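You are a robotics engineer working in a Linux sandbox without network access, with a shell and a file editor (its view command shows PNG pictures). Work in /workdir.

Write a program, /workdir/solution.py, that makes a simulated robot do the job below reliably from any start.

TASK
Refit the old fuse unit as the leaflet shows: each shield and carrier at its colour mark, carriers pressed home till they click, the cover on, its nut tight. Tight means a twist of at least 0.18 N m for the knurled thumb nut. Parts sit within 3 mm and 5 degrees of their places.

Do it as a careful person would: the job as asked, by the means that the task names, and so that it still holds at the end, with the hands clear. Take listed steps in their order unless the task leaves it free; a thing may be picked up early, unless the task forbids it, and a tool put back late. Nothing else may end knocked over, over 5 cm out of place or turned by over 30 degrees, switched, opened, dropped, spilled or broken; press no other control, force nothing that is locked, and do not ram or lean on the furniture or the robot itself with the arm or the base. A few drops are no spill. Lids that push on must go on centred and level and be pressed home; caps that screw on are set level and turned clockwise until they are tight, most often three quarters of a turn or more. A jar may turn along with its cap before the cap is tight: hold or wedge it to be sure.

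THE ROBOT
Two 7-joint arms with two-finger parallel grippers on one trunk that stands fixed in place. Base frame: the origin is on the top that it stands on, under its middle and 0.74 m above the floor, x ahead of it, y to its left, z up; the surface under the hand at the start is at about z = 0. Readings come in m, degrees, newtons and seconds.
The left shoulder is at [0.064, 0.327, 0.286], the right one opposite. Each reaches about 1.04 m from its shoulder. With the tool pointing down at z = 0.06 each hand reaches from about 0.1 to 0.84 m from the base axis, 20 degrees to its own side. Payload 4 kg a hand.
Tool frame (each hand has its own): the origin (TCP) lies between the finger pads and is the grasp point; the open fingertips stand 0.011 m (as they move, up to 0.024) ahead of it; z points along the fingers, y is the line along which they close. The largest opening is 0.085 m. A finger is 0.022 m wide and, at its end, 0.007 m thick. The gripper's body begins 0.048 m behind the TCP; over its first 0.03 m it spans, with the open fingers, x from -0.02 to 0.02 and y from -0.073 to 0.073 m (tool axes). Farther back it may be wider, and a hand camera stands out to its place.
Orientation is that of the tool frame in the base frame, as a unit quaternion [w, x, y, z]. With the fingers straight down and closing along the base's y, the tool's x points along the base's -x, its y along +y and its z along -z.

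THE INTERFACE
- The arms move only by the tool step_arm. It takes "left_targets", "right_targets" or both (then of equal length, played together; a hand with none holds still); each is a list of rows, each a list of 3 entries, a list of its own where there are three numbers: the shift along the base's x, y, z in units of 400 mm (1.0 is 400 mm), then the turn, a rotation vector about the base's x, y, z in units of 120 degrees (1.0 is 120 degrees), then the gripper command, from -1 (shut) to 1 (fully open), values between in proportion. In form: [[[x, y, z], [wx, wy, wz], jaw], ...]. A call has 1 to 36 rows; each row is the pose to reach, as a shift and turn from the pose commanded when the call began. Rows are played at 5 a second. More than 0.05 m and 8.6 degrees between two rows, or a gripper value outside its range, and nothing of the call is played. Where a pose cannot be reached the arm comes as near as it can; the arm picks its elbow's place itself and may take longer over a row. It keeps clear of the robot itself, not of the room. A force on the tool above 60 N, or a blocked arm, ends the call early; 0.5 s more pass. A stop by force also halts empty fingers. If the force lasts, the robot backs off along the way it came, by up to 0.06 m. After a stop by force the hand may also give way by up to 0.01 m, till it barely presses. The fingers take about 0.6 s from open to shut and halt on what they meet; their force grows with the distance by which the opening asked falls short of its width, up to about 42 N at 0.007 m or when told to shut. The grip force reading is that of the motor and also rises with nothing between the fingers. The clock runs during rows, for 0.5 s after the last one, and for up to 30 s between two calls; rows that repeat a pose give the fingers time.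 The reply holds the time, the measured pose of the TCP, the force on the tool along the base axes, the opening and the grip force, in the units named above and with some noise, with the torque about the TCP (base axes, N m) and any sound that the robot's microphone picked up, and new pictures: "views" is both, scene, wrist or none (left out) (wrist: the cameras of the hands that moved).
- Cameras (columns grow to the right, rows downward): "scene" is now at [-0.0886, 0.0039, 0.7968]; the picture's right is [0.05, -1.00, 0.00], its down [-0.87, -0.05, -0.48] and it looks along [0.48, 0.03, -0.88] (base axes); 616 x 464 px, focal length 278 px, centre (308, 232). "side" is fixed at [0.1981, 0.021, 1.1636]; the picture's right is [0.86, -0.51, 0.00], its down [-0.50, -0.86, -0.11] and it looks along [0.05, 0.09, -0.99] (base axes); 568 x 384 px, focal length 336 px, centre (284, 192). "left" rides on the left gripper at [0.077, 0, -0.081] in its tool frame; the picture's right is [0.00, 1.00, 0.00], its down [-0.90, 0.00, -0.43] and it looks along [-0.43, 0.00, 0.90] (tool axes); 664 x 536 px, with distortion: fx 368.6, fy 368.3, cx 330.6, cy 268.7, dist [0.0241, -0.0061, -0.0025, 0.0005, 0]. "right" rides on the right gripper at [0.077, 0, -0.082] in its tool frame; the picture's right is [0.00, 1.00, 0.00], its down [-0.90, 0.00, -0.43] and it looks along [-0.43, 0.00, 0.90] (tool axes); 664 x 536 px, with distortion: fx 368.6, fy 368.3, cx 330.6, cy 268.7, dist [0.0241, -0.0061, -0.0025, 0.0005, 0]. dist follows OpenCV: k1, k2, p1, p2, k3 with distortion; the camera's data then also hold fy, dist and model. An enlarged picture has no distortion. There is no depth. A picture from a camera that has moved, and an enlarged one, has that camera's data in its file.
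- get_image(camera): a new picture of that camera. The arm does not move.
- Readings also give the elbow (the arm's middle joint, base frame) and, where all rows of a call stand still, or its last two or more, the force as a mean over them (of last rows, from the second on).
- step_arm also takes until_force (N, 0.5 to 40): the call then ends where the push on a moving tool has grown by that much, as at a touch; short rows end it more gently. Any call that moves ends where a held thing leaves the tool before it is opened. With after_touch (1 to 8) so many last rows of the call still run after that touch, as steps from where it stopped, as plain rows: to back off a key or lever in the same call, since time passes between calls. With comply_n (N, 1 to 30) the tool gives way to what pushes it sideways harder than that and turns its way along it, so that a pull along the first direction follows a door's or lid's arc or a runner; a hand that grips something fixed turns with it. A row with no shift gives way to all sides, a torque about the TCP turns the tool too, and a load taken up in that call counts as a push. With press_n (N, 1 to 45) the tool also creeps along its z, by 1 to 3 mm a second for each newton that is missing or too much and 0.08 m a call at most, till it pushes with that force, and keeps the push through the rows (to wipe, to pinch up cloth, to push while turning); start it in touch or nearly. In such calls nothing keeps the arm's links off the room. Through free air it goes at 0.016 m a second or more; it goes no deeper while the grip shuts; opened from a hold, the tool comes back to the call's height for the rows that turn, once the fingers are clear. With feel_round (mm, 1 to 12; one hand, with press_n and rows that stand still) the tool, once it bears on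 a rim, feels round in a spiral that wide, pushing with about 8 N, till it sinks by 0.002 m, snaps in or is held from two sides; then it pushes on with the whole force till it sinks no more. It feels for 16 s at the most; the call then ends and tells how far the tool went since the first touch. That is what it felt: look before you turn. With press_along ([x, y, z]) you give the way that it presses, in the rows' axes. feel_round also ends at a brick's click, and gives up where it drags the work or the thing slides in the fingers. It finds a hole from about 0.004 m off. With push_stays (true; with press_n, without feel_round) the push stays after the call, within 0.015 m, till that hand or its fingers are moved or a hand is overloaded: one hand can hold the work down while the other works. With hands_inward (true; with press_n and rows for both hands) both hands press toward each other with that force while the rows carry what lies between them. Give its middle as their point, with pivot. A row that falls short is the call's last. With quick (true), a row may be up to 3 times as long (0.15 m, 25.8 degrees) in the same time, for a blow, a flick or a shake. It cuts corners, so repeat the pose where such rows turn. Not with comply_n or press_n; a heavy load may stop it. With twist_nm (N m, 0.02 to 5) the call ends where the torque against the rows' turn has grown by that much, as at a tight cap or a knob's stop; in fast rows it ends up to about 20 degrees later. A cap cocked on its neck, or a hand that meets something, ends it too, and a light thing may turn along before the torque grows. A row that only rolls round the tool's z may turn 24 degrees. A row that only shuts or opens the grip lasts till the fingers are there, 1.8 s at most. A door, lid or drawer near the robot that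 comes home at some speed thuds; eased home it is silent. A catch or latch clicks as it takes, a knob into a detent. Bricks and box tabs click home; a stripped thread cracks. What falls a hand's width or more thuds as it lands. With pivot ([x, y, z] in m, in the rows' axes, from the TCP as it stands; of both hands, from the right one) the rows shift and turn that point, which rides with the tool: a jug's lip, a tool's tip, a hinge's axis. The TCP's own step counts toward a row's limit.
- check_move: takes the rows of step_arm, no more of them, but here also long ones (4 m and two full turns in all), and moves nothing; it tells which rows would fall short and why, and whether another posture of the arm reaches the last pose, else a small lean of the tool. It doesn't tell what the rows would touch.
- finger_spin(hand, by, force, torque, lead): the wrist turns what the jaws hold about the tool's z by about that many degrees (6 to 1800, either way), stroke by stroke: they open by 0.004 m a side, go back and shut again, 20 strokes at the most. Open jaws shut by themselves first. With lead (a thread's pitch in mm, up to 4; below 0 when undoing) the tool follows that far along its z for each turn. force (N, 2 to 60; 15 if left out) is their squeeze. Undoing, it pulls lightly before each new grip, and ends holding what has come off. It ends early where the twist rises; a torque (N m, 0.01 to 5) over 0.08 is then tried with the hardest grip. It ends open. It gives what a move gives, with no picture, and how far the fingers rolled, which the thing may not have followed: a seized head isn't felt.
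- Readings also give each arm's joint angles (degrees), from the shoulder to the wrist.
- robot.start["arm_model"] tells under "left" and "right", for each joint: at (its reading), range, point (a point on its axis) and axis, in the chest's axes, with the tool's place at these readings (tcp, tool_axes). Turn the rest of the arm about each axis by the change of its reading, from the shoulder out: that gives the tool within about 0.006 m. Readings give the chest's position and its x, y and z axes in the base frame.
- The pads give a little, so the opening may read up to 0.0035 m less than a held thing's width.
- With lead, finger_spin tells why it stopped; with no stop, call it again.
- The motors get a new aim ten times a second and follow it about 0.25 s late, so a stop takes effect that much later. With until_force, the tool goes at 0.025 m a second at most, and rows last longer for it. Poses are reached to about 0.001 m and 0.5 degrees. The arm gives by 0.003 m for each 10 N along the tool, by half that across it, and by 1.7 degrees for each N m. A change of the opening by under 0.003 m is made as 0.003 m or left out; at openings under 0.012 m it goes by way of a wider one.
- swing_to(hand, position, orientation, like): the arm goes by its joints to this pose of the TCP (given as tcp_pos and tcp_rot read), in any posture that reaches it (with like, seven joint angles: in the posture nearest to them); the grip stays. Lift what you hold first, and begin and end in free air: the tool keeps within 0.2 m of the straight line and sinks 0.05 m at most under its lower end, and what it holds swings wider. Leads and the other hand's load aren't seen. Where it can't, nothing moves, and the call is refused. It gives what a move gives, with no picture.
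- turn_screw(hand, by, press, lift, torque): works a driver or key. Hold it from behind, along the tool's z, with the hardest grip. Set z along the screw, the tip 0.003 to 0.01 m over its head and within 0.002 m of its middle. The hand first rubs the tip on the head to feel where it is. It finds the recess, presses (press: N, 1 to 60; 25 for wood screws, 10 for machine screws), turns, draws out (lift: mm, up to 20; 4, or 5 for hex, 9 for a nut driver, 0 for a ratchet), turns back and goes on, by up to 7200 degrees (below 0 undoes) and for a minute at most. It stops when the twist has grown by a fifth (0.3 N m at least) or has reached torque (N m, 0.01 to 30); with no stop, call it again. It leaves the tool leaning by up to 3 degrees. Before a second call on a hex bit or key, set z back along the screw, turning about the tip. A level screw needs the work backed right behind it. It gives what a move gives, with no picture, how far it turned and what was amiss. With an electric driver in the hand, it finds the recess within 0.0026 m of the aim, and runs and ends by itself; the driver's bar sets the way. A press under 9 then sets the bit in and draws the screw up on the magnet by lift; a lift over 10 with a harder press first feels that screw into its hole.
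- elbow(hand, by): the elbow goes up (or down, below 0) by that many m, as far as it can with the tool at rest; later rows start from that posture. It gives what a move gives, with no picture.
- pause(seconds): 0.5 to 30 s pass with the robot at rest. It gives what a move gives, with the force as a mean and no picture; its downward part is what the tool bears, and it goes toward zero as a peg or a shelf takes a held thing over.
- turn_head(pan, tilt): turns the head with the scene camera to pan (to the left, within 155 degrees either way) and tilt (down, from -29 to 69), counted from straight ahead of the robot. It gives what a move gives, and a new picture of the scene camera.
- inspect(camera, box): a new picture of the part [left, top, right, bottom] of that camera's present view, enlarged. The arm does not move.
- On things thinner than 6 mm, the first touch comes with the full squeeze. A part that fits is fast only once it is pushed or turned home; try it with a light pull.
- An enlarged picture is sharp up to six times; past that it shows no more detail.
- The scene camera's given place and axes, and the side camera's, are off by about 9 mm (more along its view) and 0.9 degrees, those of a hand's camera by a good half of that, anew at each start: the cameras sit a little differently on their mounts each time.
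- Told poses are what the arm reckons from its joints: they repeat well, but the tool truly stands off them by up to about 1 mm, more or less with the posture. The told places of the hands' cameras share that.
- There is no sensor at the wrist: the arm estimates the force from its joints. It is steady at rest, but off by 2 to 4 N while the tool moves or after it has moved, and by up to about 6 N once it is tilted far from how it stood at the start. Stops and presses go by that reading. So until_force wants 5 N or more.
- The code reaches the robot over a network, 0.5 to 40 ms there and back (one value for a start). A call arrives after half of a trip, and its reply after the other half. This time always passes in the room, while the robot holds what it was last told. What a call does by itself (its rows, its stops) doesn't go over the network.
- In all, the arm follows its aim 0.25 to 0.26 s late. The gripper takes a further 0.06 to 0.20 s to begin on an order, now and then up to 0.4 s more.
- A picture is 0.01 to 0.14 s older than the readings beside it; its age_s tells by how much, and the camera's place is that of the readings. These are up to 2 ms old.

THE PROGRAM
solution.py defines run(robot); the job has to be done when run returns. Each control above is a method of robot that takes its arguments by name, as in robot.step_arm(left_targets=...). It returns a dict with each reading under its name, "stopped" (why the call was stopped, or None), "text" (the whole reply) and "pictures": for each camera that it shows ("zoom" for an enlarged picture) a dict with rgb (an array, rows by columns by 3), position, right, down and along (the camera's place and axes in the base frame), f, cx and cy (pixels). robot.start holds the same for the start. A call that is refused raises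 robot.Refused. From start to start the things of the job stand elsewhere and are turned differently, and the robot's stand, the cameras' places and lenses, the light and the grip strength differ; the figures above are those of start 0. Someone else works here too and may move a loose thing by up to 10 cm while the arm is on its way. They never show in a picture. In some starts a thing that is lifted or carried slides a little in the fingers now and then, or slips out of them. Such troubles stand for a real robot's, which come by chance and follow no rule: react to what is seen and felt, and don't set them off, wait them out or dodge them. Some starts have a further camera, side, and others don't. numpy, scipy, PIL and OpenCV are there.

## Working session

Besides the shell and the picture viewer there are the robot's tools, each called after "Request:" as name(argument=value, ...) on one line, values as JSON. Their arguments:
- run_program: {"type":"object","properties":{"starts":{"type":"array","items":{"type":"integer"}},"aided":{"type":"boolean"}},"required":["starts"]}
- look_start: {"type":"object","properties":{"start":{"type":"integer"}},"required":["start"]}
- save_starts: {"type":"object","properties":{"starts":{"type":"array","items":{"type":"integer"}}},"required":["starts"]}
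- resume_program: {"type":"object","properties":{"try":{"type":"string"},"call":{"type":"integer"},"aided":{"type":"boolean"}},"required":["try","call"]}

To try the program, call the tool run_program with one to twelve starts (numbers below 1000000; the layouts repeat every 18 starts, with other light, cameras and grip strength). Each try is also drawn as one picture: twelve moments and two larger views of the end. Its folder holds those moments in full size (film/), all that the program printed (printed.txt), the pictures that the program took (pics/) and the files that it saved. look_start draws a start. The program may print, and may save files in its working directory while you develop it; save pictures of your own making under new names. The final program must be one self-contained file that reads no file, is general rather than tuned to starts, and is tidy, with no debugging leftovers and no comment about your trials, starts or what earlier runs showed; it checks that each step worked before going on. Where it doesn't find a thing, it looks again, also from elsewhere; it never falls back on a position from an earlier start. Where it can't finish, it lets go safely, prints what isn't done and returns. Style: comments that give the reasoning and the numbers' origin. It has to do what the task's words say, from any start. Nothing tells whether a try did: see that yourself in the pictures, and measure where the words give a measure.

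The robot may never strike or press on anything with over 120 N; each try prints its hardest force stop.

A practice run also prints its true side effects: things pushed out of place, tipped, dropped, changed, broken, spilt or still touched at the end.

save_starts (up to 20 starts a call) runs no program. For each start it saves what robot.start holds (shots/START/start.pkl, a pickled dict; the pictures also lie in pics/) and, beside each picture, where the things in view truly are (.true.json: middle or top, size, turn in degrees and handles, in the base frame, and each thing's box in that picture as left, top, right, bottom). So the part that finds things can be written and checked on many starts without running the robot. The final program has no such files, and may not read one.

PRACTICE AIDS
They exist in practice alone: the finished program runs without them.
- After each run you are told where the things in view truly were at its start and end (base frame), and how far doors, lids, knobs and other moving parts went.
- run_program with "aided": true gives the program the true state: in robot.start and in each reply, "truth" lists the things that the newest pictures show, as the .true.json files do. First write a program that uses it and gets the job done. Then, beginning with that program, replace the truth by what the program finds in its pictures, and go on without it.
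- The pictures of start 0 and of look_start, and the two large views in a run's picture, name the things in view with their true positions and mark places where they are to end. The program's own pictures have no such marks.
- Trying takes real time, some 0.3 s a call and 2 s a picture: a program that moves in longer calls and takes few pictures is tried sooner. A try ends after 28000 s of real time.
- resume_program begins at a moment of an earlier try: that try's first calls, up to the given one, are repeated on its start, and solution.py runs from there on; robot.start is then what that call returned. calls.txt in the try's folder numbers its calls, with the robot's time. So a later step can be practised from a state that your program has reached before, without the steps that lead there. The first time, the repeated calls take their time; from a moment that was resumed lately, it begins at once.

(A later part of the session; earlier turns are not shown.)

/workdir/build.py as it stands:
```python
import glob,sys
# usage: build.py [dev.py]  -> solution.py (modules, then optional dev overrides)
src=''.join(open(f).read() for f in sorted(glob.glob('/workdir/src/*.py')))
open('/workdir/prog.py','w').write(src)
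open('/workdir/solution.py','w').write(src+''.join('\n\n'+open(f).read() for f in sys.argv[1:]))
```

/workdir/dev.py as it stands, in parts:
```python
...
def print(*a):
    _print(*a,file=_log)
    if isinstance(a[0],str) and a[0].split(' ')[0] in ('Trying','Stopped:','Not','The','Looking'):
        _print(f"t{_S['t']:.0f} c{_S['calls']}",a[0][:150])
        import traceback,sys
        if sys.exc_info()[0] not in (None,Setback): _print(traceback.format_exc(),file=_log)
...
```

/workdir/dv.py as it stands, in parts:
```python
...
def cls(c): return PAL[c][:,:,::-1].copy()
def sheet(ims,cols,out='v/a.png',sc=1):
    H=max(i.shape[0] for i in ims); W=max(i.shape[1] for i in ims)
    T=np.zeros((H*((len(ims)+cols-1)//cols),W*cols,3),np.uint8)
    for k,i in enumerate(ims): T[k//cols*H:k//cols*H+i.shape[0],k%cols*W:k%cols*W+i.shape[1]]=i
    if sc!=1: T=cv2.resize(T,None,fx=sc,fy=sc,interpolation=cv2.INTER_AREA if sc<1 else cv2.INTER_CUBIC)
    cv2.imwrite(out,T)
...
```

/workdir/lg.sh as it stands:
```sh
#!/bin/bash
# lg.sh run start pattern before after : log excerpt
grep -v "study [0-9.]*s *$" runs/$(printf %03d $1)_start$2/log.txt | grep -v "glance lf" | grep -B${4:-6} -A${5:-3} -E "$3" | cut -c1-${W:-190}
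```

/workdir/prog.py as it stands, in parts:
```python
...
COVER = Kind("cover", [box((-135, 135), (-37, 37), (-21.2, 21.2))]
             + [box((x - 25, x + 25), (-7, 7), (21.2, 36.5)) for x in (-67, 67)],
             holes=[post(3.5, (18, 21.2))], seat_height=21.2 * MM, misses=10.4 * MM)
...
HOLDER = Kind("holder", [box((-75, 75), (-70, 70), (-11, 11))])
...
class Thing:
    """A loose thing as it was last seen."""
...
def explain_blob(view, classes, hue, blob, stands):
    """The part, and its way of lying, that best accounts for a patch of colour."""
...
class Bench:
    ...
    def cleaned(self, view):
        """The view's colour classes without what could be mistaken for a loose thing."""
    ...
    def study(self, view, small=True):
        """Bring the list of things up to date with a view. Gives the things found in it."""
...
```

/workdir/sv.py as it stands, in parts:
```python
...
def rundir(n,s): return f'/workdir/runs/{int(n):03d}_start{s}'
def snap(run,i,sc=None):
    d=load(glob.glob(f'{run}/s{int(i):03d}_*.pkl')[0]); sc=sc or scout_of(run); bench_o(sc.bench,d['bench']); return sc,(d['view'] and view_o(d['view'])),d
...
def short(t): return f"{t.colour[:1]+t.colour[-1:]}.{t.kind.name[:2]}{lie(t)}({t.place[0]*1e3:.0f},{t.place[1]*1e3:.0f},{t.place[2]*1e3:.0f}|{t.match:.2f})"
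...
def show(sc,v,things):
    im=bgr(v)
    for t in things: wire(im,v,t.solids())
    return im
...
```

```bash
cd /workdir; W=200 ./lg.sh 21 17 "nut left the fingers" 12 8; echo; W=170 ./lg.sh 21 15 "Trying again" 5 3 | grep -v "=== adv"
```

```text
[s118 c541 t881] === advance  nut
   plan .nuF(335,-474,10|0.99) right FINAL lean 0 w26 o48 flaw0.0 0.4s
peek [ 335.1 -473.7    9.7]
[s121 c549 t896] study 0.3s .hoF(234,-247,9|0.32) .nuF(335,-474,10|0.72)
   plan .nuF(335,-474,10|0.72) right FINAL lean 0 w26 o48 flaw0.0 0.4s
[s123 c560 t914]   load nut shift [ 0.8 -0.5 -0.1] [-0.1  1.3  0. ] share 0.95 3 w 0.0259
   unit [ 0.9  0.3 -0.5] [-0.  -0.  -0.3]
   stopped: in row 4 (right hand): the force on the tool changed by as much as was asked step_arm c 566
   lower gap 8.6 off [1.2 0.7 8.6] [ 0.2 -0.4  0.2] F [0.3 1.3 8. ] t 924.2
   stopped: in row 6 (right hand): it sank and bears again, or is held from two sides step_arm c 568
   call {'press_n': 8, 'feel_round': 3} z 120.8-> [294.3  75.2 120.1] [ 1.   1.  -1.3] [61. 34. -0. 96.  2. 51. -4.] ['the right tool went since the first touch: [-0.0005, 0.0006, -0.0008]']
   stopped: in row 3 (right hand): the held thing left the tool step_arm c 569
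Trying again: the nut left the fingers
peek [294.4  73.2   0. ]
[s124 c571 t942] study 0.1s .hoF(233,-250,9|0.30)
[s125 c571 t942] === advance  nut
[s130 c578 t950] study 0.6s .hoF(233,-251,9|0.71)
[s131 c579 t950] study 0.6s .hoF(233,-251,9|0.70)
[s132 c580 t950] study 0.1s .hoF(234,-248,9|0.88)
[s133 c581 t950] study 0.1s .hoF(234,-249,8|0.90)
peek [140. 470.   0.]

   PRESS shield -0.7
   plan be.shF(158,-48,6|0.91) left FINAL lean 0 w52 o74 flaw0.0 0.2s
[s34 c106 t208] study 0.5s be.shF(158,-48,6|0.99) gy.shF(230,106,6|0.47)
   plan be.shF(158,-48,6|0.99) left FINAL lean 0 w52 o74 flaw0.0 0.2s
Trying again: the fingers did not close on the blue shield
   plan gy.shF(230,105,6|0.61) left FINAL lean 0 w52 o74 flaw0.0 0.2s
[s37 c117 t224] study 0.6s gy.shF(230,105,6|0.88) yw.shF(315,63,6|0.97)
--
   plan be.shF(114,3,6|0.90) left stage [260.  60.   6.] lean 20 w26 o48 flaw0.0 0.5s
[s56 c208 t363] study 0.3s be.shF(115,3,6|0.95)
   plan be.shF(115,3,6|0.95) left stage [260.  60.   6.] lean 20 w26 o48 flaw0.0 0.5s
   stopped: (left hand): the held thing left the tool swing_to c 217
   SWING FAILED left [ 62.  29.  -4. 115. -18.  50. 141.] [ 37.  29.   0. 115. -21.  50. 141.] [120.   2. 109.] [266.  62. 110.] [109. 109. 109. 110. 110. 110. 110. 110. 
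Trying again: the blue shield left the fingers
peek [182.7  19.7   0. ]
[s58 c219 t378] study 0.3s .coF(497,87,20|0.64) be.shF(155,21,6|0.98)
[s60 c223 t387] study 0.1s .coF(497,87,19|0.81)
--
   plan rd.caF(233,-501,31|0.91) right FINAL lean 0 w48 o70 flaw0.0 0.1s
[s74 c264 t449] study 1.6s .hoF(305,-557,10|0.52) rd.caF(233,-500,31|0.80) gn.caS(131,-564,11|0.86) we.caF(346,-557,34|0.87) yw.caF(346,-504,34|0.85)
   plan rd.caF(233,-500,31|0.80) right FINAL lean 0 w48 o70 flaw0.0 0.1s
   stopped: in row 5 (right hand): the held thing left the tool step_arm c 271
Trying again: the red carrier left the fingers
peek [ 232.3 -499.4    0. ]
[s75 c273 t464] study 2.3s .hoF(304,-558,10|0.81) rd.caF(230,-502,31|0.81) gn.caS(130,-564,11|0.90) we.caF(346,-558,34|1.00) yw.caF(346,-504,34|0.99)
--
   plan gy.caS(317,-649,11|0.87) right stage [ 220. -700.   31.] lean 30 w48 o56 flaw1.0 0.5s
[s101 c395 t645] study 0.5s be.caS(446,-643,11|0.44)
peek [ 317.2 -649.2   11. ]
[s102 c397 t649] study 0.6s .hoF(304,-558,11|0.99) be.caS(445,-644,11|0.80) gy.caF(315,-645,31|0.55) .nuF(372,-758,10|0.94)
   plan gy.caF(315,-645,31|0.55) right FINAL lean 0 w48 o70 flaw0.0 0.2s
Trying again: the fingers did not close on the grey carrier
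   plan be.caS(446,-644,11|0.81) right stage [ 540. -700.   31.] lean 50 w48 o70 flaw0.0 0.6s
[s105 c411 t676] study 0.2s be.caS(446,-644,11|0.90)
--
   plan rd.caF(229,-501,31|0.55) right FINAL lean 0 w48 o70 flaw0.0 0.1s
[s116 c467 t765] study 0.9s .hoF(305,-558,10|0.77) rd.caF(229,-505,31|0.71) gy.caF(233,-418,63|0.35)
   plan rd.caF(229,-505,31|0.71) right FINAL lean 0 w48 o70 flaw0.0 0.1s
   stopped: in row 4 (right hand): the held thing left the tool step_arm c 474
Trying again: the red carrier left the fingers
peek [ 228.5 -504.2    0. ]
[s117 c476 t779] study 1.2s .hoF(302,-557,10|0.84) rd.caF(228,-504,31|0.87)
   plan gy.caF(315,-645,31|0.55) right FINAL lean 0 w48 o70 flaw0.0 0.1s
[s120 c480 t784] study 0.3s .hoF(302,-557,10|0.56) gy.caF(324,-644,31|0.40)
peek [ 315.2 -645.2   31. ]
[s121 c482 t787] study 0.6s .hoF(302,-557,10|0.80) gy.caF(324,-644,31|0.57) .nuF(372,-758,10|0.96)
   plan gy.caF(324,-644,31|0.57) right FINAL lean 0 w48 o70 flaw0.0 0.1s
Trying again: the fingers did not close on the grey carrier
[s123 c494 t810] study 0.1s .coF(499,87,17|0.80)
[s125 c496 t810] study 0.1s .coF(499,87,17|0.59)
[s127 c498 t810] study 0.3s .hoF(304,-558,10|0.66)
--
   plan rd.caF(228,-504,31|0.87) right FINAL lean 0 w48 o70 flaw0.0 0.1s
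[s156 c575 t919] study 0.6s .hoF(303,-557,10|0.80) rd.caF(228,-502,31|0.75)
   plan rd.caF(228,-502,31|0.75) right FINAL lean 0 w48 o70 flaw0.0 0.1s
[s158 c585 t936]   load red carrier shift [14.   0.9  5.1] [  0.  -20.9   0. ] share 0.68 151 w 0.0499
Trying again: the red carrier has slid in the fingers
[s160 c588 t940]   load red carrier shift [0. 0. 0.] [ 0. -0. -0.] share 0.38 151 w 0.0499
   lower gap -5.0 off [ 0.9 -1.2 -5. ] [-0.2  0.1 -0.2] F [1.1 1.3 5.2] t 951.5
   let go right [-286.3  -34.5  -16.1]
```

```bash
cd /workdir && cat src/e_find.py
```

```text
# ---------------------------------------------------------------------------- finding things

def sight_unit(view, near=None):
    """The unit's rough pose: a cream face with a dark switch at one end, and the table round it."""
    middle = np.array([0.3, 0, FACE_HEIGHT]) if near is None else near[:3, 3]
    camera, classes = view.top_view(view.classes, middle, *((0.7, 5 * MM) if near is None else (0.33, 2 * MM)))
    coloured = dict.fromkeys(HUES, 1)
    evidence = layers(classes, {CREAM: 1, PALE: 0.2, TEAL: -1, SHADE: -1}, {BROWN: 1, RED: 1, CREAM: -1, TEAL: -1}, coloured)
    face = Solid(frame((*CASE.pose[:2, 3], 0)), CASE.half * [1, 1, 0])
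    patches = [(face.grown(np.array([0.04, 0.04, 0])), (-0.3, 0, 0)), (face, (1, 0, 0)), (SWITCH, (0, 2, 0))]
    patches += [(mark, (0, 0, 3)) for mark in MARKS]
    poses = ([yawed(yaw * DEG, middle) for yaw in range(0, 360, 3)] if near is None
             else [near @ yawed(yaw * DEG) for yaw in np.arange(-4, 4.5, 1)])
    score, pose = best_pose(camera, evidence, patches, poses)
    return pose if score * camera.grain(middle) ** 2 > 0.012 else None    # a third of the face's area


def sight_leaflet(view, classes):
    """The leaflet's pose, by its foot: a white band with the table before it and at both ends."""
    middle = np.array([0.5, 0, 0])
    camera, classes = view.top_view(classes, middle, 0.75, 4 * MM)
    evidence = layers(classes, {TEAL: -1, SHADE: -1, PALE: 1, CREAM: 0.5})
    width = LEAFLET_HALF_WIDTH
    patches = [(box((-30, 20), (-width - 30, width + 30), (0, 0)), -0.4), (box((0, 30), (-width, width), (0, 0)), 1)]
    score, pose = best_pose(camera, evidence, patches, [yawed(yaw * DEG, middle) for yaw in range(-40, 41, 2)])
    return pose if score * camera.grain(middle) ** 2 > 0.008 else None    # 0.019 with all of it in view


def locate_unit(view, near):
    """The unit's exact pose in the view of a camera that may be off by a centimetre and a degree."""
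    pose = sight_unit(view, near)
    if pose is None:
        raise Setback("the unit is not in view")
    for spread in (spread_of((3, 3, 8), (0.3, 0.3, 1)), spread_of((3, 3, 8), (0.9, 0.9, 1))):
        pose, share = fit_edges(view, UNIT_EDGES, pose, spread, lambda at: placed([STUD, SWITCH, LEVER], at, MM))
    if share < 0.4:
        raise Setback("the unit cannot be made out")
    return pose


def calibrate(sightings, unit):
    """A hand camera's correction and the unit's true pose, from where several views show the unit.

    The camera is off by about 5 mm and half a degree. The unit lies level at a known height.
    Each view adds errors of its own, mostly from the arm's posture.
    """
    spread = np.append(spread_of((5, 5, 5), (0.6, 0.6, 0.6)), spread_of((30, 30, 0.3), (0.03, 0.03, 3)))
    noise = spread_of((0.4, 0.4, 0.4), (0.2, 0.1, 0.1))

    def unknowns(shares):
        values = shares * spread
        return frame(values[:3], values[3:6]), nudged(unit, values[6:])

    def misses(shares):
        correction, pose = unknowns(shares)
        steps = [inverse(pose) @ view.told @ correction @ inverse(view.pose) @ seen for view, seen in sightings]
        return np.concatenate([shares] + [np.append(step[:3, 3], rotation_vector(step)) / noise for step in steps])

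    return unknowns(least_squares(misses, np.zeros(12)).x)


def fit_thing(view, kind, pose, spread, screens=(), axes=np.eye(4)):
    """Refine a thing's pose by its edges."""
    return fit_edges(view, kind.edges, pose, spread, lambda at: [*placed(kind.cores, at), *screens], axes)


def fit_load(view, kind, tool, held, opening):
    """How a held part sits in the tool frame, or None if that can't be seen.

    The pads centre it and square it, but it may slide and turn between them. What lies behind
    it has edges too, so the fit is begun from several places and the best one is kept.
    """
    screens = placed(finger_solids(opening), tool, 0.5 * MM)
    near = [(across, 0, 0) for across in (-2, 0, 2)]
    far = itertools.product(range(-12, 13, 3), (-3, 0, 3, 7, 11), (-24, -12, 0, 12, 24))
    for starts, spread in ((near, spread_of((1.5, 0.5, 0.6), (0.2, 2, 0.2))),
                           (far, spread_of((2, 0.5, 3), (0.2, 6, 0.2)))):
        fits = [fit_thing(view, kind, tool @ nudged(held, spread_of((x, 0, z), (0, turn, 0))), spread, screens, tool)
                for x, z, turn in starts]
        pose, share = max(fits, key=lambda fit: fit[1])
        if share > 0.6:
            return inverse(tool) @ pose
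    return None


def coverage(view, evidence, solids):
    """The mean evidence within the solids' outline where there is any, and the share where there is."""
    within = evidence[view.silhouette([solid.grown(-view.grain(solid.pose[:3, 3])) for solid in solids])]
    whole = cv2.contourArea(view.hull(solids[0].corners))
    known = np.count_nonzero(within)
    return within.sum() / max(known, 1), min(known / max(0.8 * whole, 1), 1)


@dataclass
class Blob:
    """A patch of one colour in a picture."""
    area: int
    middle: np.ndarray
    extent: int
    cut_off: float       # the share of its outline that borders on what can't be seen


def blobs(classes, hue):
    """The patches of a colour, largest first, without the thin fringes that edges have."""
    mask = cv2.morphologyEx((classes == hue).astype(np.uint8), cv2.MORPH_OPEN, np.ones((4, 4), np.uint8))
    unseen = np.pad(classes == UNKNOWN, 5, constant_values=True)
    _, labels, stats, middles = cv2.connectedComponentsWithStats(mask)
    for index in 1 + np.argsort(-stats[1:, cv2.CC_STAT_AREA]):
        hull = cv2.convexHull(cv2.findNonZero((labels == index).astype(np.uint8)))
        ring = np.zeros(unseen.shape, np.uint8)
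        cv2.polylines(ring, [hull + 5], True, 1, 8)
        cv2.fillConvexPoly(ring, hull + 5, 0)
        yield Blob(stats[index, cv2.CC_STAT_AREA], middles[index], max(stats[index, 2:4]), unseen[ring > 0].mean())


def sight_large(view, classes, kind, known):
    """The cover or the holder, if enough of it shows. Its last known pose is tried first."""
    own, likely = (BROWN, {PALE: 0.6, CREAM: 0.6, WOOD: 0.2}) if kind is COVER else (WOOD, {BROWN: 0.2})
    table = {TEAL: -1, SHADE: -1, own: 1, **likely}
    evidence = layers(classes, table)[..., 0]
    height = kind.half[2]
    starts = [] if known is None else [known.pose]
    for blob in itertools.islice(blobs(classes, own), 2):
        place = view.ground(blob.middle, height)
        if blob.area * view.grain(place) ** 2 > 0.004:
            camera, seen = view.top_view(classes, place, 0.27, 2.5 * MM)
            patches = [(kind.solids[0].grown(8 * MM), -0.5), (kind.solids[0], 1)]
            pose = best_pose(camera, layers(seen, table), patches,
                             [yawed(yaw * DEG, place) for yaw in range(0, 180, 5)])[1]
            starts.append(best_pose(camera, layers(seen, table), patches,
                                    [pose @ yawed(yaw * DEG) for yaw in range(-3, 4)])[1])
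    for start in starts:
        pose, share = fit_thing(view, kind, start, spread_of((5, 5, 0.5), (0.1, 0.1, 3)))
        filled, shown = coverage(view, evidence, placed(kind.solids, pose))
        if filled > 0.6 and share > 0.35 and shown > (0.15 if known and start is known.pose else 0.5):
            return Thing(kind, "", pose, share * shown, view.grain(pose[:3, 3]))
    return None


def slotted(view, pose):
    """Whether a flat shield in this pose shows its two slots.

    By its outline a shield is easily taken for an upright carrier, whose top bears print instead.
    """
    x, y = np.meshgrid(np.arange(-9.0, 10), np.arange(-23.0, 24))
    face = np.dstack([x, y, np.full_like(x, 6 * np.sign(pose[2, 2]))]) * MM
    darkness = -view.sample(view.image.max(2), carried(pose, face)).astype(np.float32)
    slots = np.float32((np.abs(x) < 5.5) & (np.abs(np.abs(y) - 15) < 2))[2:-2, 2:-2]
    return cv2.matchTemplate(darkness, slots, cv2.TM_CCOEFF_NORMED).max() > 0.68


def explain_blob(view, classes, hue, blob, stands):
    """The part, and its way of lying, that best accounts for a patch of colour."""
    own = (PALE, CREAM) if hue == PALE else (hue,)
    body = {TEAL: -1, SHADE: 0.2 if hue == PALE else -1, WOOD: -1, CREAM: -1, **dict.fromkeys(own, 1)}
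    blade = {TEAL: -0.5, YELLOW: 1, WOOD: 0.5, BROWN: 0.5}
    centre = view.ground(blob.middle, 20 * MM)
    camera, seen = view.top_view(classes, centre, blob.extent * view.grain(centre) / 2 + 45 * MM, 1.5 * MM)
    evidence = layers(seen, body, blade)
    guesses = []
    for kind in (SHIELD, CARRIER, NUT) if hue == YELLOW else (SHIELD, CARRIER):
        # A ring round the body counts against more of the same colour. The drawing gains half
        # a pixel all round, so the body is drawn that much smaller.
        patches = [(kind.solids[0].grown(3 * MM), (-0.5, 0)), *((solid, (0, 1)) for solid in kind.solids[1:]),
                   (kind.solids[0].grown(-0.6 * MM), (1, 0))]
        for rest in kind.rests:
            lopsided = kind is not SHIELD and (rest is ON_SIDE or rest is ON_END)
            yaws = [0] if kind is NUT and rest is not ON_END else range(0, 360 if lopsided else 180, 12)
            for place, odds in stands(view, kind, rest, blob.middle):
                score, pose = best_pose(camera, evidence, patches, [yawed(yaw * DEG, place) @ rest for yaw in yaws])
                guesses.append((score * odds, kind, rest, pose))
    guesses = sorted((guess for guess in guesses if guess[0] > 0), key=lambda guess: -guess[0])[:4]
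    found = []
    evidence = layers(classes, body)[..., 0]
    for score, kind, rest, pose in guesses:
        pose, share = fit_thing(view, kind, pose, spread_of((3, 3, 0.3), (0.3, 0.3, 8)))
        filled, shown = coverage(view, evidence, [kind.solids[0].at(pose)])
        flat_shield = kind is SHIELD and rest is FLAT
        if filled > 0.5 and shown > 0.5 and (not flat_shield or slotted(view, pose)):
            whole = min(shown / 0.9, 1) * min(1.15 - 1.5 * blob.cut_off, 1)
            match = share * filled * whole * score / guesses[0][0]
            found.append((match + 0.3 * flat_shield, Thing(kind, HUES.get(hue, ""), pose, match, view.grain(centre))))
    return max(found, key=lambda entry: entry[0])[1] if found else None


def whiteness(view, thing):
    """About 2 for a white part and -2 for a grey one, by its upper face.

    Against the table round it, white measures 0.2 to 0.5 in log brightness and grey -0.2 to 0.
    White is also the warmer: 0.27 in log red/blue, to grey's 0.19.
    """
    solid = thing.solids()[0]
    corners = solid.grown(-2 * MM).corners
    top = np.zeros(view.size[::-1], np.uint8)
    fill(top, view.hull(corners[np.argsort(corners[:, 2])[4:]]), 1)
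    face, table = view.tints[top > 0], view.tints[view.silhouette([solid.grown(45 * MM)]) & view.table]
    if not len(face):
        return 0.0
    red, blue, light = np.median(face[face[:, 2] >= np.median(face[:, 2])], 0)
    light -= np.percentile(table[:, 2], 70) if len(table) else 0
    return float((light - 0.1) / 0.2 + (red - blue - 0.23) / 0.04)


def sight_parts(view, classes, stands):
    """The shields, carriers and nut in a view. What is found is wiped out of `classes`."""
    things = []
    # Yellow comes last, when the brass blades of the other carriers have been wiped out.
    for hue in (RED, GREEN, BLUE, PALE, YELLOW):
        # Two parts of one class may run together in one patch, hence the second pass.
        for _ in range(2):
            count = len(things)
            for blob in blobs(classes, hue):
                grain = view.grain(view.ground(blob.middle, 20 * MM))
                if blob.area * grain ** 2 < 300 * MM * MM or blob.extent * grain > 0.17 or blob.cut_off > 0.45:
                    continue
                thing = explain_blob(view, classes, hue, blob, stands)
                if thing is not None and thing.match > 0.35:
                    if hue == PALE:
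                        thing.add_shades((whiteness(view, thing),))
                    thing.colour = "" if thing.kind is NUT else thing.colour
                    classes[view.silhouette(thing.solids(2.5 * MM))] = UNKNOWN
                    things.append(thing)
            if len(things) == count:
                break
    return things
```

```bash
cd /workdir && export OMP_NUM_THREADS=1 OPENBLAS_NUM_THREADS=1 && grep PRESS runs/021_start17/log.txt | awk '{printf "%s%s ", substr($2,1,2), $3}'; echo; cat > t12.py <<'E'
from sv import *
# t12.py run:start:snap ... -> pictures with what study finds now
ims=[]
for a in sys.argv[1:]:
    r,s,i=a.split(':'); sc,v,d=snap(rundir(r,s),i)
    f=sc.bench.study(v,**d.get('k',{})) if d['tag'] in('study','glance') else []
    print(a,d['tag'],' '.join(map(short,f))); ims.append(cv2.resize(show(sc,v,f),(664,536)))
sheet(ims,3,sc=0.9)
E
python3 build.py && python3 t12.py 21:15:74 21:15:101 21:15:102 21:15:121 21:17:123 21:17:124
```

```text
sh-0.6 sh-0.4 sh-0.6 sh-0.5 sh-0.5 sh-0.5 ca-0.7 ca-0.6 ca-0.7 ca-0.6 ca-0.6 ca-0.6 co-0.0 
21:15:74 study .hoF(305,-557,10|0.52) rd.caF(233,-500,31|0.79) gn.caS(131,-564,11|0.86) we.caF(346,-557,34|0.89) yw.caF(346,-504,34|0.85)
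21:15:101 study be.caS(446,-643,11|0.44)
21:15:102 study .hoF(304,-558,11|0.99) be.caS(445,-644,11|0.78) gy.caF(315,-645,31|0.54) .nuF(372,-759,10|0.93)
21:15:121 study .hoF(302,-557,10|0.80) gy.caF(324,-644,31|0.56) .nuF(372,-758,10|0.96)
21:17:123 load 
21:17:124 study .hoF(233,-250,9|0.30)
```

View /workdir/v/a.png

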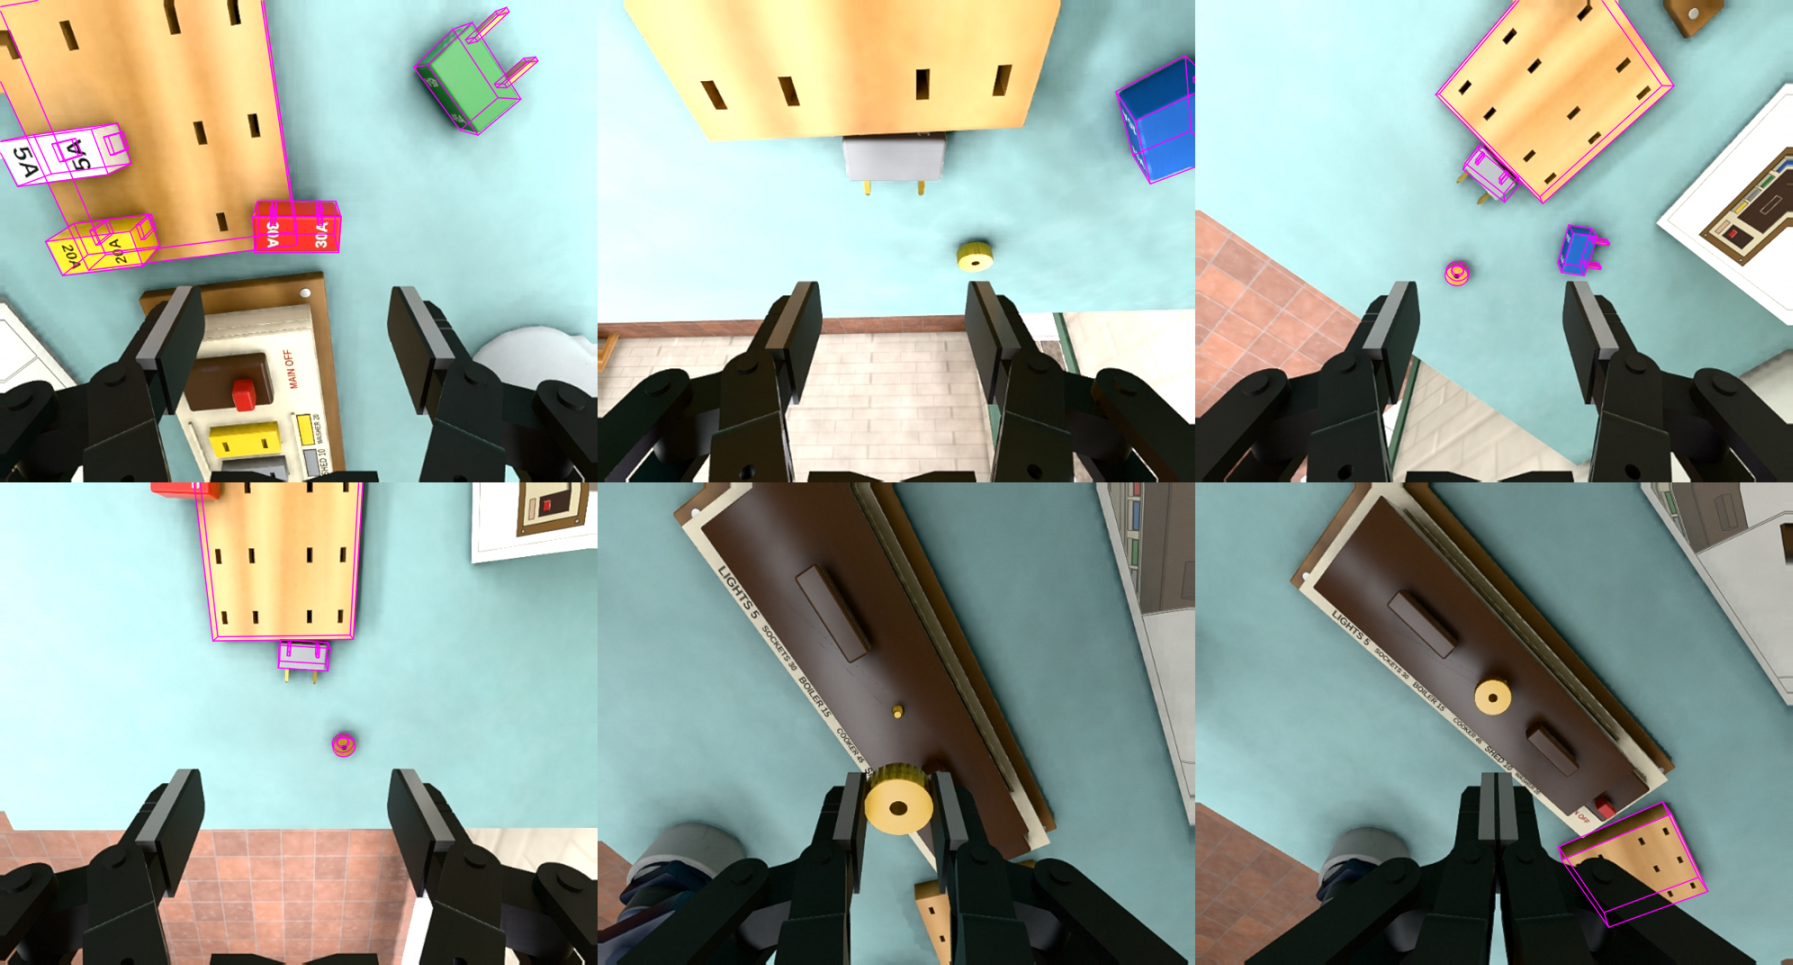

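```bash
cd /workdir && export OMP_NUM_THREADS=1 OPENBLAS_NUM_THREADS=1 && cat src/d_sight.py | sed -n 1,150p; cat ev.py | head -60
```

```text
# ---------------------------------------------------------------------------- pictures

UNKNOWN, FITTED, TEAL, SHADE, PALE, CREAM, WOOD, BROWN, RED, YELLOW, GREEN, BLUE = range(12)
HUES = {RED: "red", YELLOW: "yellow", GREEN: "green", BLUE: "blue"}


def camera_pose(picture):
    """The told pose of a camera: x to the picture's right, y down it, z along the view."""
    return frame_of(picture["position"], picture["right"], picture["along"])


def fill(canvas, outline, value):
    if len(outline):
        cv2.fillConvexPoly(canvas, np.rint(outline * 8).astype(np.int32), value, shift=3)


@dataclass(eq=False)
class Camera:
    """A pinhole camera."""
    pose: np.ndarray
    lens: np.ndarray
    size: tuple

    @property
    def eye(self):
        return self.pose[:3, 3]

    def project(self, local):
        """Pixels of points given in the camera's frame."""
        return (local / np.maximum(local[..., 2:], 1 * MM)) @ self.lens[:2].T

    def pixels(self, points):
        return self.project((points - self.eye) @ self.pose[:3, :3])

    def inside(self, pixels, border=0):
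        return ((pixels >= border) & (pixels <= np.subtract(self.size, 1 + border))).all(-1)

    def ground(self, pixel, height):
        """Where a pixel's ray passes a height."""
        ray = self.pose[:3, :3] @ np.linalg.solve(self.lens, [*pixel, 1])
        return self.eye + ray * (height - self.eye[2]) / min(ray[2], -0.01)

    def grain(self, point):
        """The size of a pixel at a point."""
        return max((point - self.eye) @ self.pose[:3, 2], 0.02) / self.lens[0, 0]

    def sample(self, layer, points):
        """A layer of the picture's size, read where these points show; zero out of view."""
        pixels = self.pixels(points)
        nearest = np.clip(np.rint(pixels), 0, np.subtract(self.size, 1)).astype(int)
        return layer[nearest[..., 1], nearest[..., 0]] * self.inside(pixels)

    def hull(self, corners):
        """The outline of a convex body in the picture, cut off 15 mm before the lens."""
        local = (corners - self.eye) @ self.pose[:3, :3]
        ahead = local[:, 2] > 15 * MM
        if not ahead.any():
            return np.zeros((0, 2), np.float32)
        if not ahead.all():
            front = local[ahead, None]
            spans = local[~ahead] - front
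            local = np.vstack([local[ahead], *(front + spans * (15 * MM - front[..., 2:]) / spans[..., 2:])])
        return cv2.convexHull(self.project(local).astype(np.float32))[:, 0]

    def steep(self, angle):
        """The pixels whose rays are within this angle of straight down."""
        columns, rows = np.meshgrid(*map(np.arange, self.size))
        rays = normed(np.dstack([columns, rows, np.ones_like(rows)]) @ inverse(self.lens).T)
        return rays @ self.pose[2, :3] < -math.cos(angle)

    def silhouette(self, solids):
        """The pixels that the solids cover; the camera's own housing is left out."""
        mask = np.zeros(self.size[::-1], np.uint8)
        for solid in solids:
            if solid.distance(self.eye) > 0:
                fill(mask, self.hull(solid.corners), 1)
        return mask > 0

    def top_view(self, layer, middle, half_width, grain):
        """A camera at the same eye that looks straight down on a square, and the layer as it sees it.

        In its picture a thing keeps its shape when it is shifted on the table, so one drawing
        of the thing can be slid over the picture.
        """
        size = 2 * round(half_width / grain)
        focal = (self.eye[2] - middle[2]) / grain
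        camera = Camera(frame_of(self.eye, (1, 0, 0), -UP), np.diag([focal, focal, 1.0]), (size, size))
        camera.lens[:2, 2] = size / 2 - camera.pixels(middle)
        warp = self.lens @ self.pose[:3, :3].T @ camera.pose[:3, :3] @ inverse(camera.lens)
        return camera, cv2.warpPerspective(layer, warp, camera.size,
                                           flags=cv2.INTER_NEAREST | cv2.WARP_INVERSE_MAP)


class View(Camera):
    """A picture without lens distortion, and the camera that took it."""

    def __init__(self, picture, correction=None):
        lens = np.array([[picture["f"], 0, picture["cx"]],
                         [0, picture.get("fy", picture["f"]), picture["cy"]], [0, 0, 1]], float)
        self.image = np.asarray(picture["rgb"], np.float32)
        self.told = camera_pose(picture)
        super().__init__(self.told if correction is None else self.told @ correction,
                         lens, self.image.shape[1::-1])
        if picture.get("dist") is not None:
            maps = cv2.initUndistortRectifyMap(lens, np.array(picture["dist"], float), None,
                                               lens, self.size, cv2.CV_32FC1)
            self.image = cv2.remap(self.image, *maps, cv2.INTER_CUBIC, borderMode=cv2.BORDER_REPLICATE)

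    @cached_property
    def tints(self):
        """Log ratios red/green and blue/green, and log brightness, each less the table's own.

        The table is the one large teal surface. Measuring against it takes out the camera's
        colour cast and exposure; what is colourless then reads about 0.24 in the first ratio.
        """
        smooth = np.maximum(cv2.GaussianBlur(self.image, (0, 0), 0.7), 0)
        red, green, blue = np.log(smooth + 4).transpose(2, 0, 1)
        tints = np.dstack([red - green, blue - green, green])
        teal = tints[(np.abs(tints[..., 0] + 0.3) < 0.18) & (np.abs(tints[..., 1]) < 0.16) & (green > 4.2)]
        return tints - (np.median(teal, 0) if len(teal) > 2000 else np.float32([-0.24, 0, 5.2]))

    @cached_property
    def classes(self):
        """Each pixel's colour class. The limits lie midway between the things' measured tints."""
        red, blue, light = self.tints.transpose(2, 0, 1)
        strength = np.hypot(red - 0.24, blue)
        hue = np.degrees(np.arctan2(-blue, red - 0.24))
        warm = (strength > 0.36) & (hue > -25) & (hue < 120)
        rules = [(UNKNOWN, light + np.maximum(np.maximum(red - 0.24, blue), 0) < -1.5),
                 (BLUE, (blue > 0.25) & (red < 0)), (GREEN, (blue < -0.2) & (red < 0.05)),
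                 (RED, warm & (hue < 22)), (BROWN, warm & (light < -0.9)),
                 (YELLOW, warm & (hue > 72) & (strength > 0.5)), (WOOD, warm),
                 (CREAM, (red > 0.12) & (blue < -0.1)), (PALE, red > 0.12),
                 # Lit by the table alone, the sides of a grey part look just like the table in shadow.
                 (SHADE, (np.abs(blue) < 0.25) & (light < -0.4)), (TEAL, np.abs(blue) < 0.25)]
        return np.select([rule for _, rule in rules], [name for name, _ in rules], UNKNOWN).astype(np.uint8)

    @cached_property
    def table(self):
        return np.isin(self.classes, (TEAL, SHADE))


def slide(camera, evidence, patches):
    """Slide a drawing over the evidence in a top view: the best score, and its shift in pixels.

    The drawing is made of solids, each painted over the last with its weights for the layers
    of the evidence.
    """
# replay the study snapshots of runs in order, carrying the bench along
from sv import *
def replay(run,verbose=False):
    sc=scout_of(run); things=None; T={}
    for f in sorted(glob.glob(f'{run}/s*_study.pkl')):
        i=int(os.path.basename(f)[1:4]); _,v,d=snap(run,i,sc)
        if things is not None: sc.bench.things=things
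        t0=time.time(); fd=sc.bench.study(v,**d.get('k',{})); things=sc.bench.things
        if verbose: print(i,f'{time.time()-t0:.1f}s',' '.join(map(short,fd)))
    print(run[-11:],'missing',[c+k.name for k,c in PARTS if not sc.bench.known(k,c)],'n',len(things),' '.join(short(t) for t in things if t.match<0.6 or t is not sc.bench.known(t.kind,t.colour)))
if __name__=='__main__':
    for s in sys.argv[2:]: replay(rundir(sys.argv[1],s),len(sys.argv)==3)
```

```bash
cd /workdir && export OMP_NUM_THREADS=1 OPENBLAS_NUM_THREADS=1 && sed -n 150,200p src/d_sight.py; cat > t13.py <<'E'
from sv import *
import prog
# t13.py run:start:snap : prints the guesses of explain_blob
G=explain_blob.__globals__
bp,ft=G['best_pose'],G['fit_thing']
def ft2(view,kind,pose,*a,**k):
    r=ft(view,kind,pose,*a,**k)
    if kind not in (HOLDER,COVER): print('    fit',short(Thing(kind,'',r[0],r[1])),'score',[round(s) for s,p in L if p is pose])
    return r
L=[]
def bp2(*a):
    r=bp(*a); L.append(r); return r
G['best_pose'],G['fit_thing']=bp2,ft2
ims=[]
for a in sys.argv[1:]:
    r,s,i=a.split(':'); sc,v,d=snap(rundir(r,s),i); c=sc.bench.cleaned(v)
    f=sc.bench.study(v); print(a,' '.join(map(short,f))); ims+=[show(sc,v,f),cls(c)]
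sheet(ims,4 if len(ims)>2 else 2,sc=0.7 if len(ims)>2 else 1)
E
python3 t13.py 21:15:121 21:15:101
```

```text
    """
    outlines = [camera.hull(solid.corners) for solid, _ in patches]
    corner = np.floor(np.vstack(outlines).min(0))
    width, height = np.ceil(np.vstack(outlines).max(0) - corner).astype(int) + 1
    if max(width, height) > min(camera.size):
        return -np.inf, np.zeros(2)
    drawing = np.zeros((height, width, evidence.shape[2]), np.float32)
    for outline, (_, weights) in zip(outlines, patches):
        fill(drawing, outline - corner, weights)
    _, score, _, spot = cv2.minMaxLoc(cv2.matchTemplate(evidence, drawing, cv2.TM_CCORR))
    return score, spot - corner


def best_pose(camera, evidence, patches, poses):
    """Slide a drawing in each of these poses: the best score, and the pose that it was slid to."""
    slides = [(*slide(camera, evidence, [(solid.at(pose), weights) for solid, weights in patches]), pose)
              for pose in poses]
    score, shift, pose = max(slides, key=lambda found: found[0])
    place = pose[:3, 3]
    return score, frame(camera.ground(camera.pixels(place) + shift, place[2]) - place) @ pose


def layers(classes, *tables):
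    """Layers of evidence: for each table, the worth that it gives to each pixel's class."""
    return np.dstack([np.float32([table.get(name, 0) for name in range(BLUE + 1)])[classes]
                      for table in tables])


def find_edges(view, edges, pose, reach, screens):
    """Look for a model's edges within `reach` pixels across where they should show.

    Gives the model points, the directions of the search, how far along those directions the
    edges lie in the picture, and how plain each is, from 0 to 1.
    """
    rays = normed(carried(inverse(pose), view.eye) - edges["point"])
    facing = np.einsum("nfi,ni->nf", edges["faces"], rays)
    # A crease beside a face seen nearly edge-on would be mistaken for the outline next to it.
    seen = (facing.max(1) > 0) & ((facing.min(1) <= 0) | (edges["crease"] & (facing.min(1) > 0.3)))
    # A rounded edge shows where the ray grazes it.
    grazing = normed(np.cross(rays, edges["along"]))
    grazing *= np.sign((grazing * edges["faces"].sum(1)).sum(1))[:, None]
    own = edges["point"] + edges["rounding"][:, None] * grazing
    points = carried(pose, own)
    seen &= view.inside(view.pixels(points), reach + 3)
    for solid in screens:
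        seen &= ~solid.hides(view.eye, points)
    edges, own, points = edges[seen], own[seen], points[seen]
    if not len(edges):
        return own, np.zeros((0, 2)), np.zeros(0), np.zeros(0)
    pixels = view.pixels(points)
    along, dark = (view.pixels(points + edges[key] @ pose[:3, :3].T * MM) - pixels for key in ("along", "dark"))
    fit .caF(228,-503,31|0.96) score [258]
    fit .caS(221,-498,11|0.88) score [238]
    fit .shF(223,-498,6|0.96) score [235]
    fit .caF(236,-505,53|0.62) score [263]
    fit .caS(322,-649,11|0.54) score [632]
    fit .caF(324,-644,31|0.61) score [615]
    fit .shF(323,-652,6|0.37) score [588]
    fit .caO(322,-650,13|0.55) score [579]
    fit .nuF(372,-758,10|1.00) score [328]
    fit .nuO(373,-760,5|0.65) score [335]
    fit .nuE(372,-754,13|0.48) score [300]
    fit .shE(369,-748,26|0.43) score [213]
21:15:121 .hoF(302,-557,10|0.80) gy.caF(324,-644,31|0.56) .nuF(372,-758,10|0.96)
    fit .caS(446,-643,11|0.97) score [742]
    fit .caF(432,-633,31|0.48) score [722]
    fit .shF(447,-645,6|0.45) score [624]
    fit .caE(437,-634,24|0.49) score [720]
    fit .shF(317,-661,6|0.46) score [701]
    fit .caS(317,-657,11|0.17) score [570]
    fit .shS(317,-654,13|0.24) score [684]
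    fit .caF(299,-617,31|0.11) score [430]
21:15:101 be.caS(446,-643,11|0.44)
```

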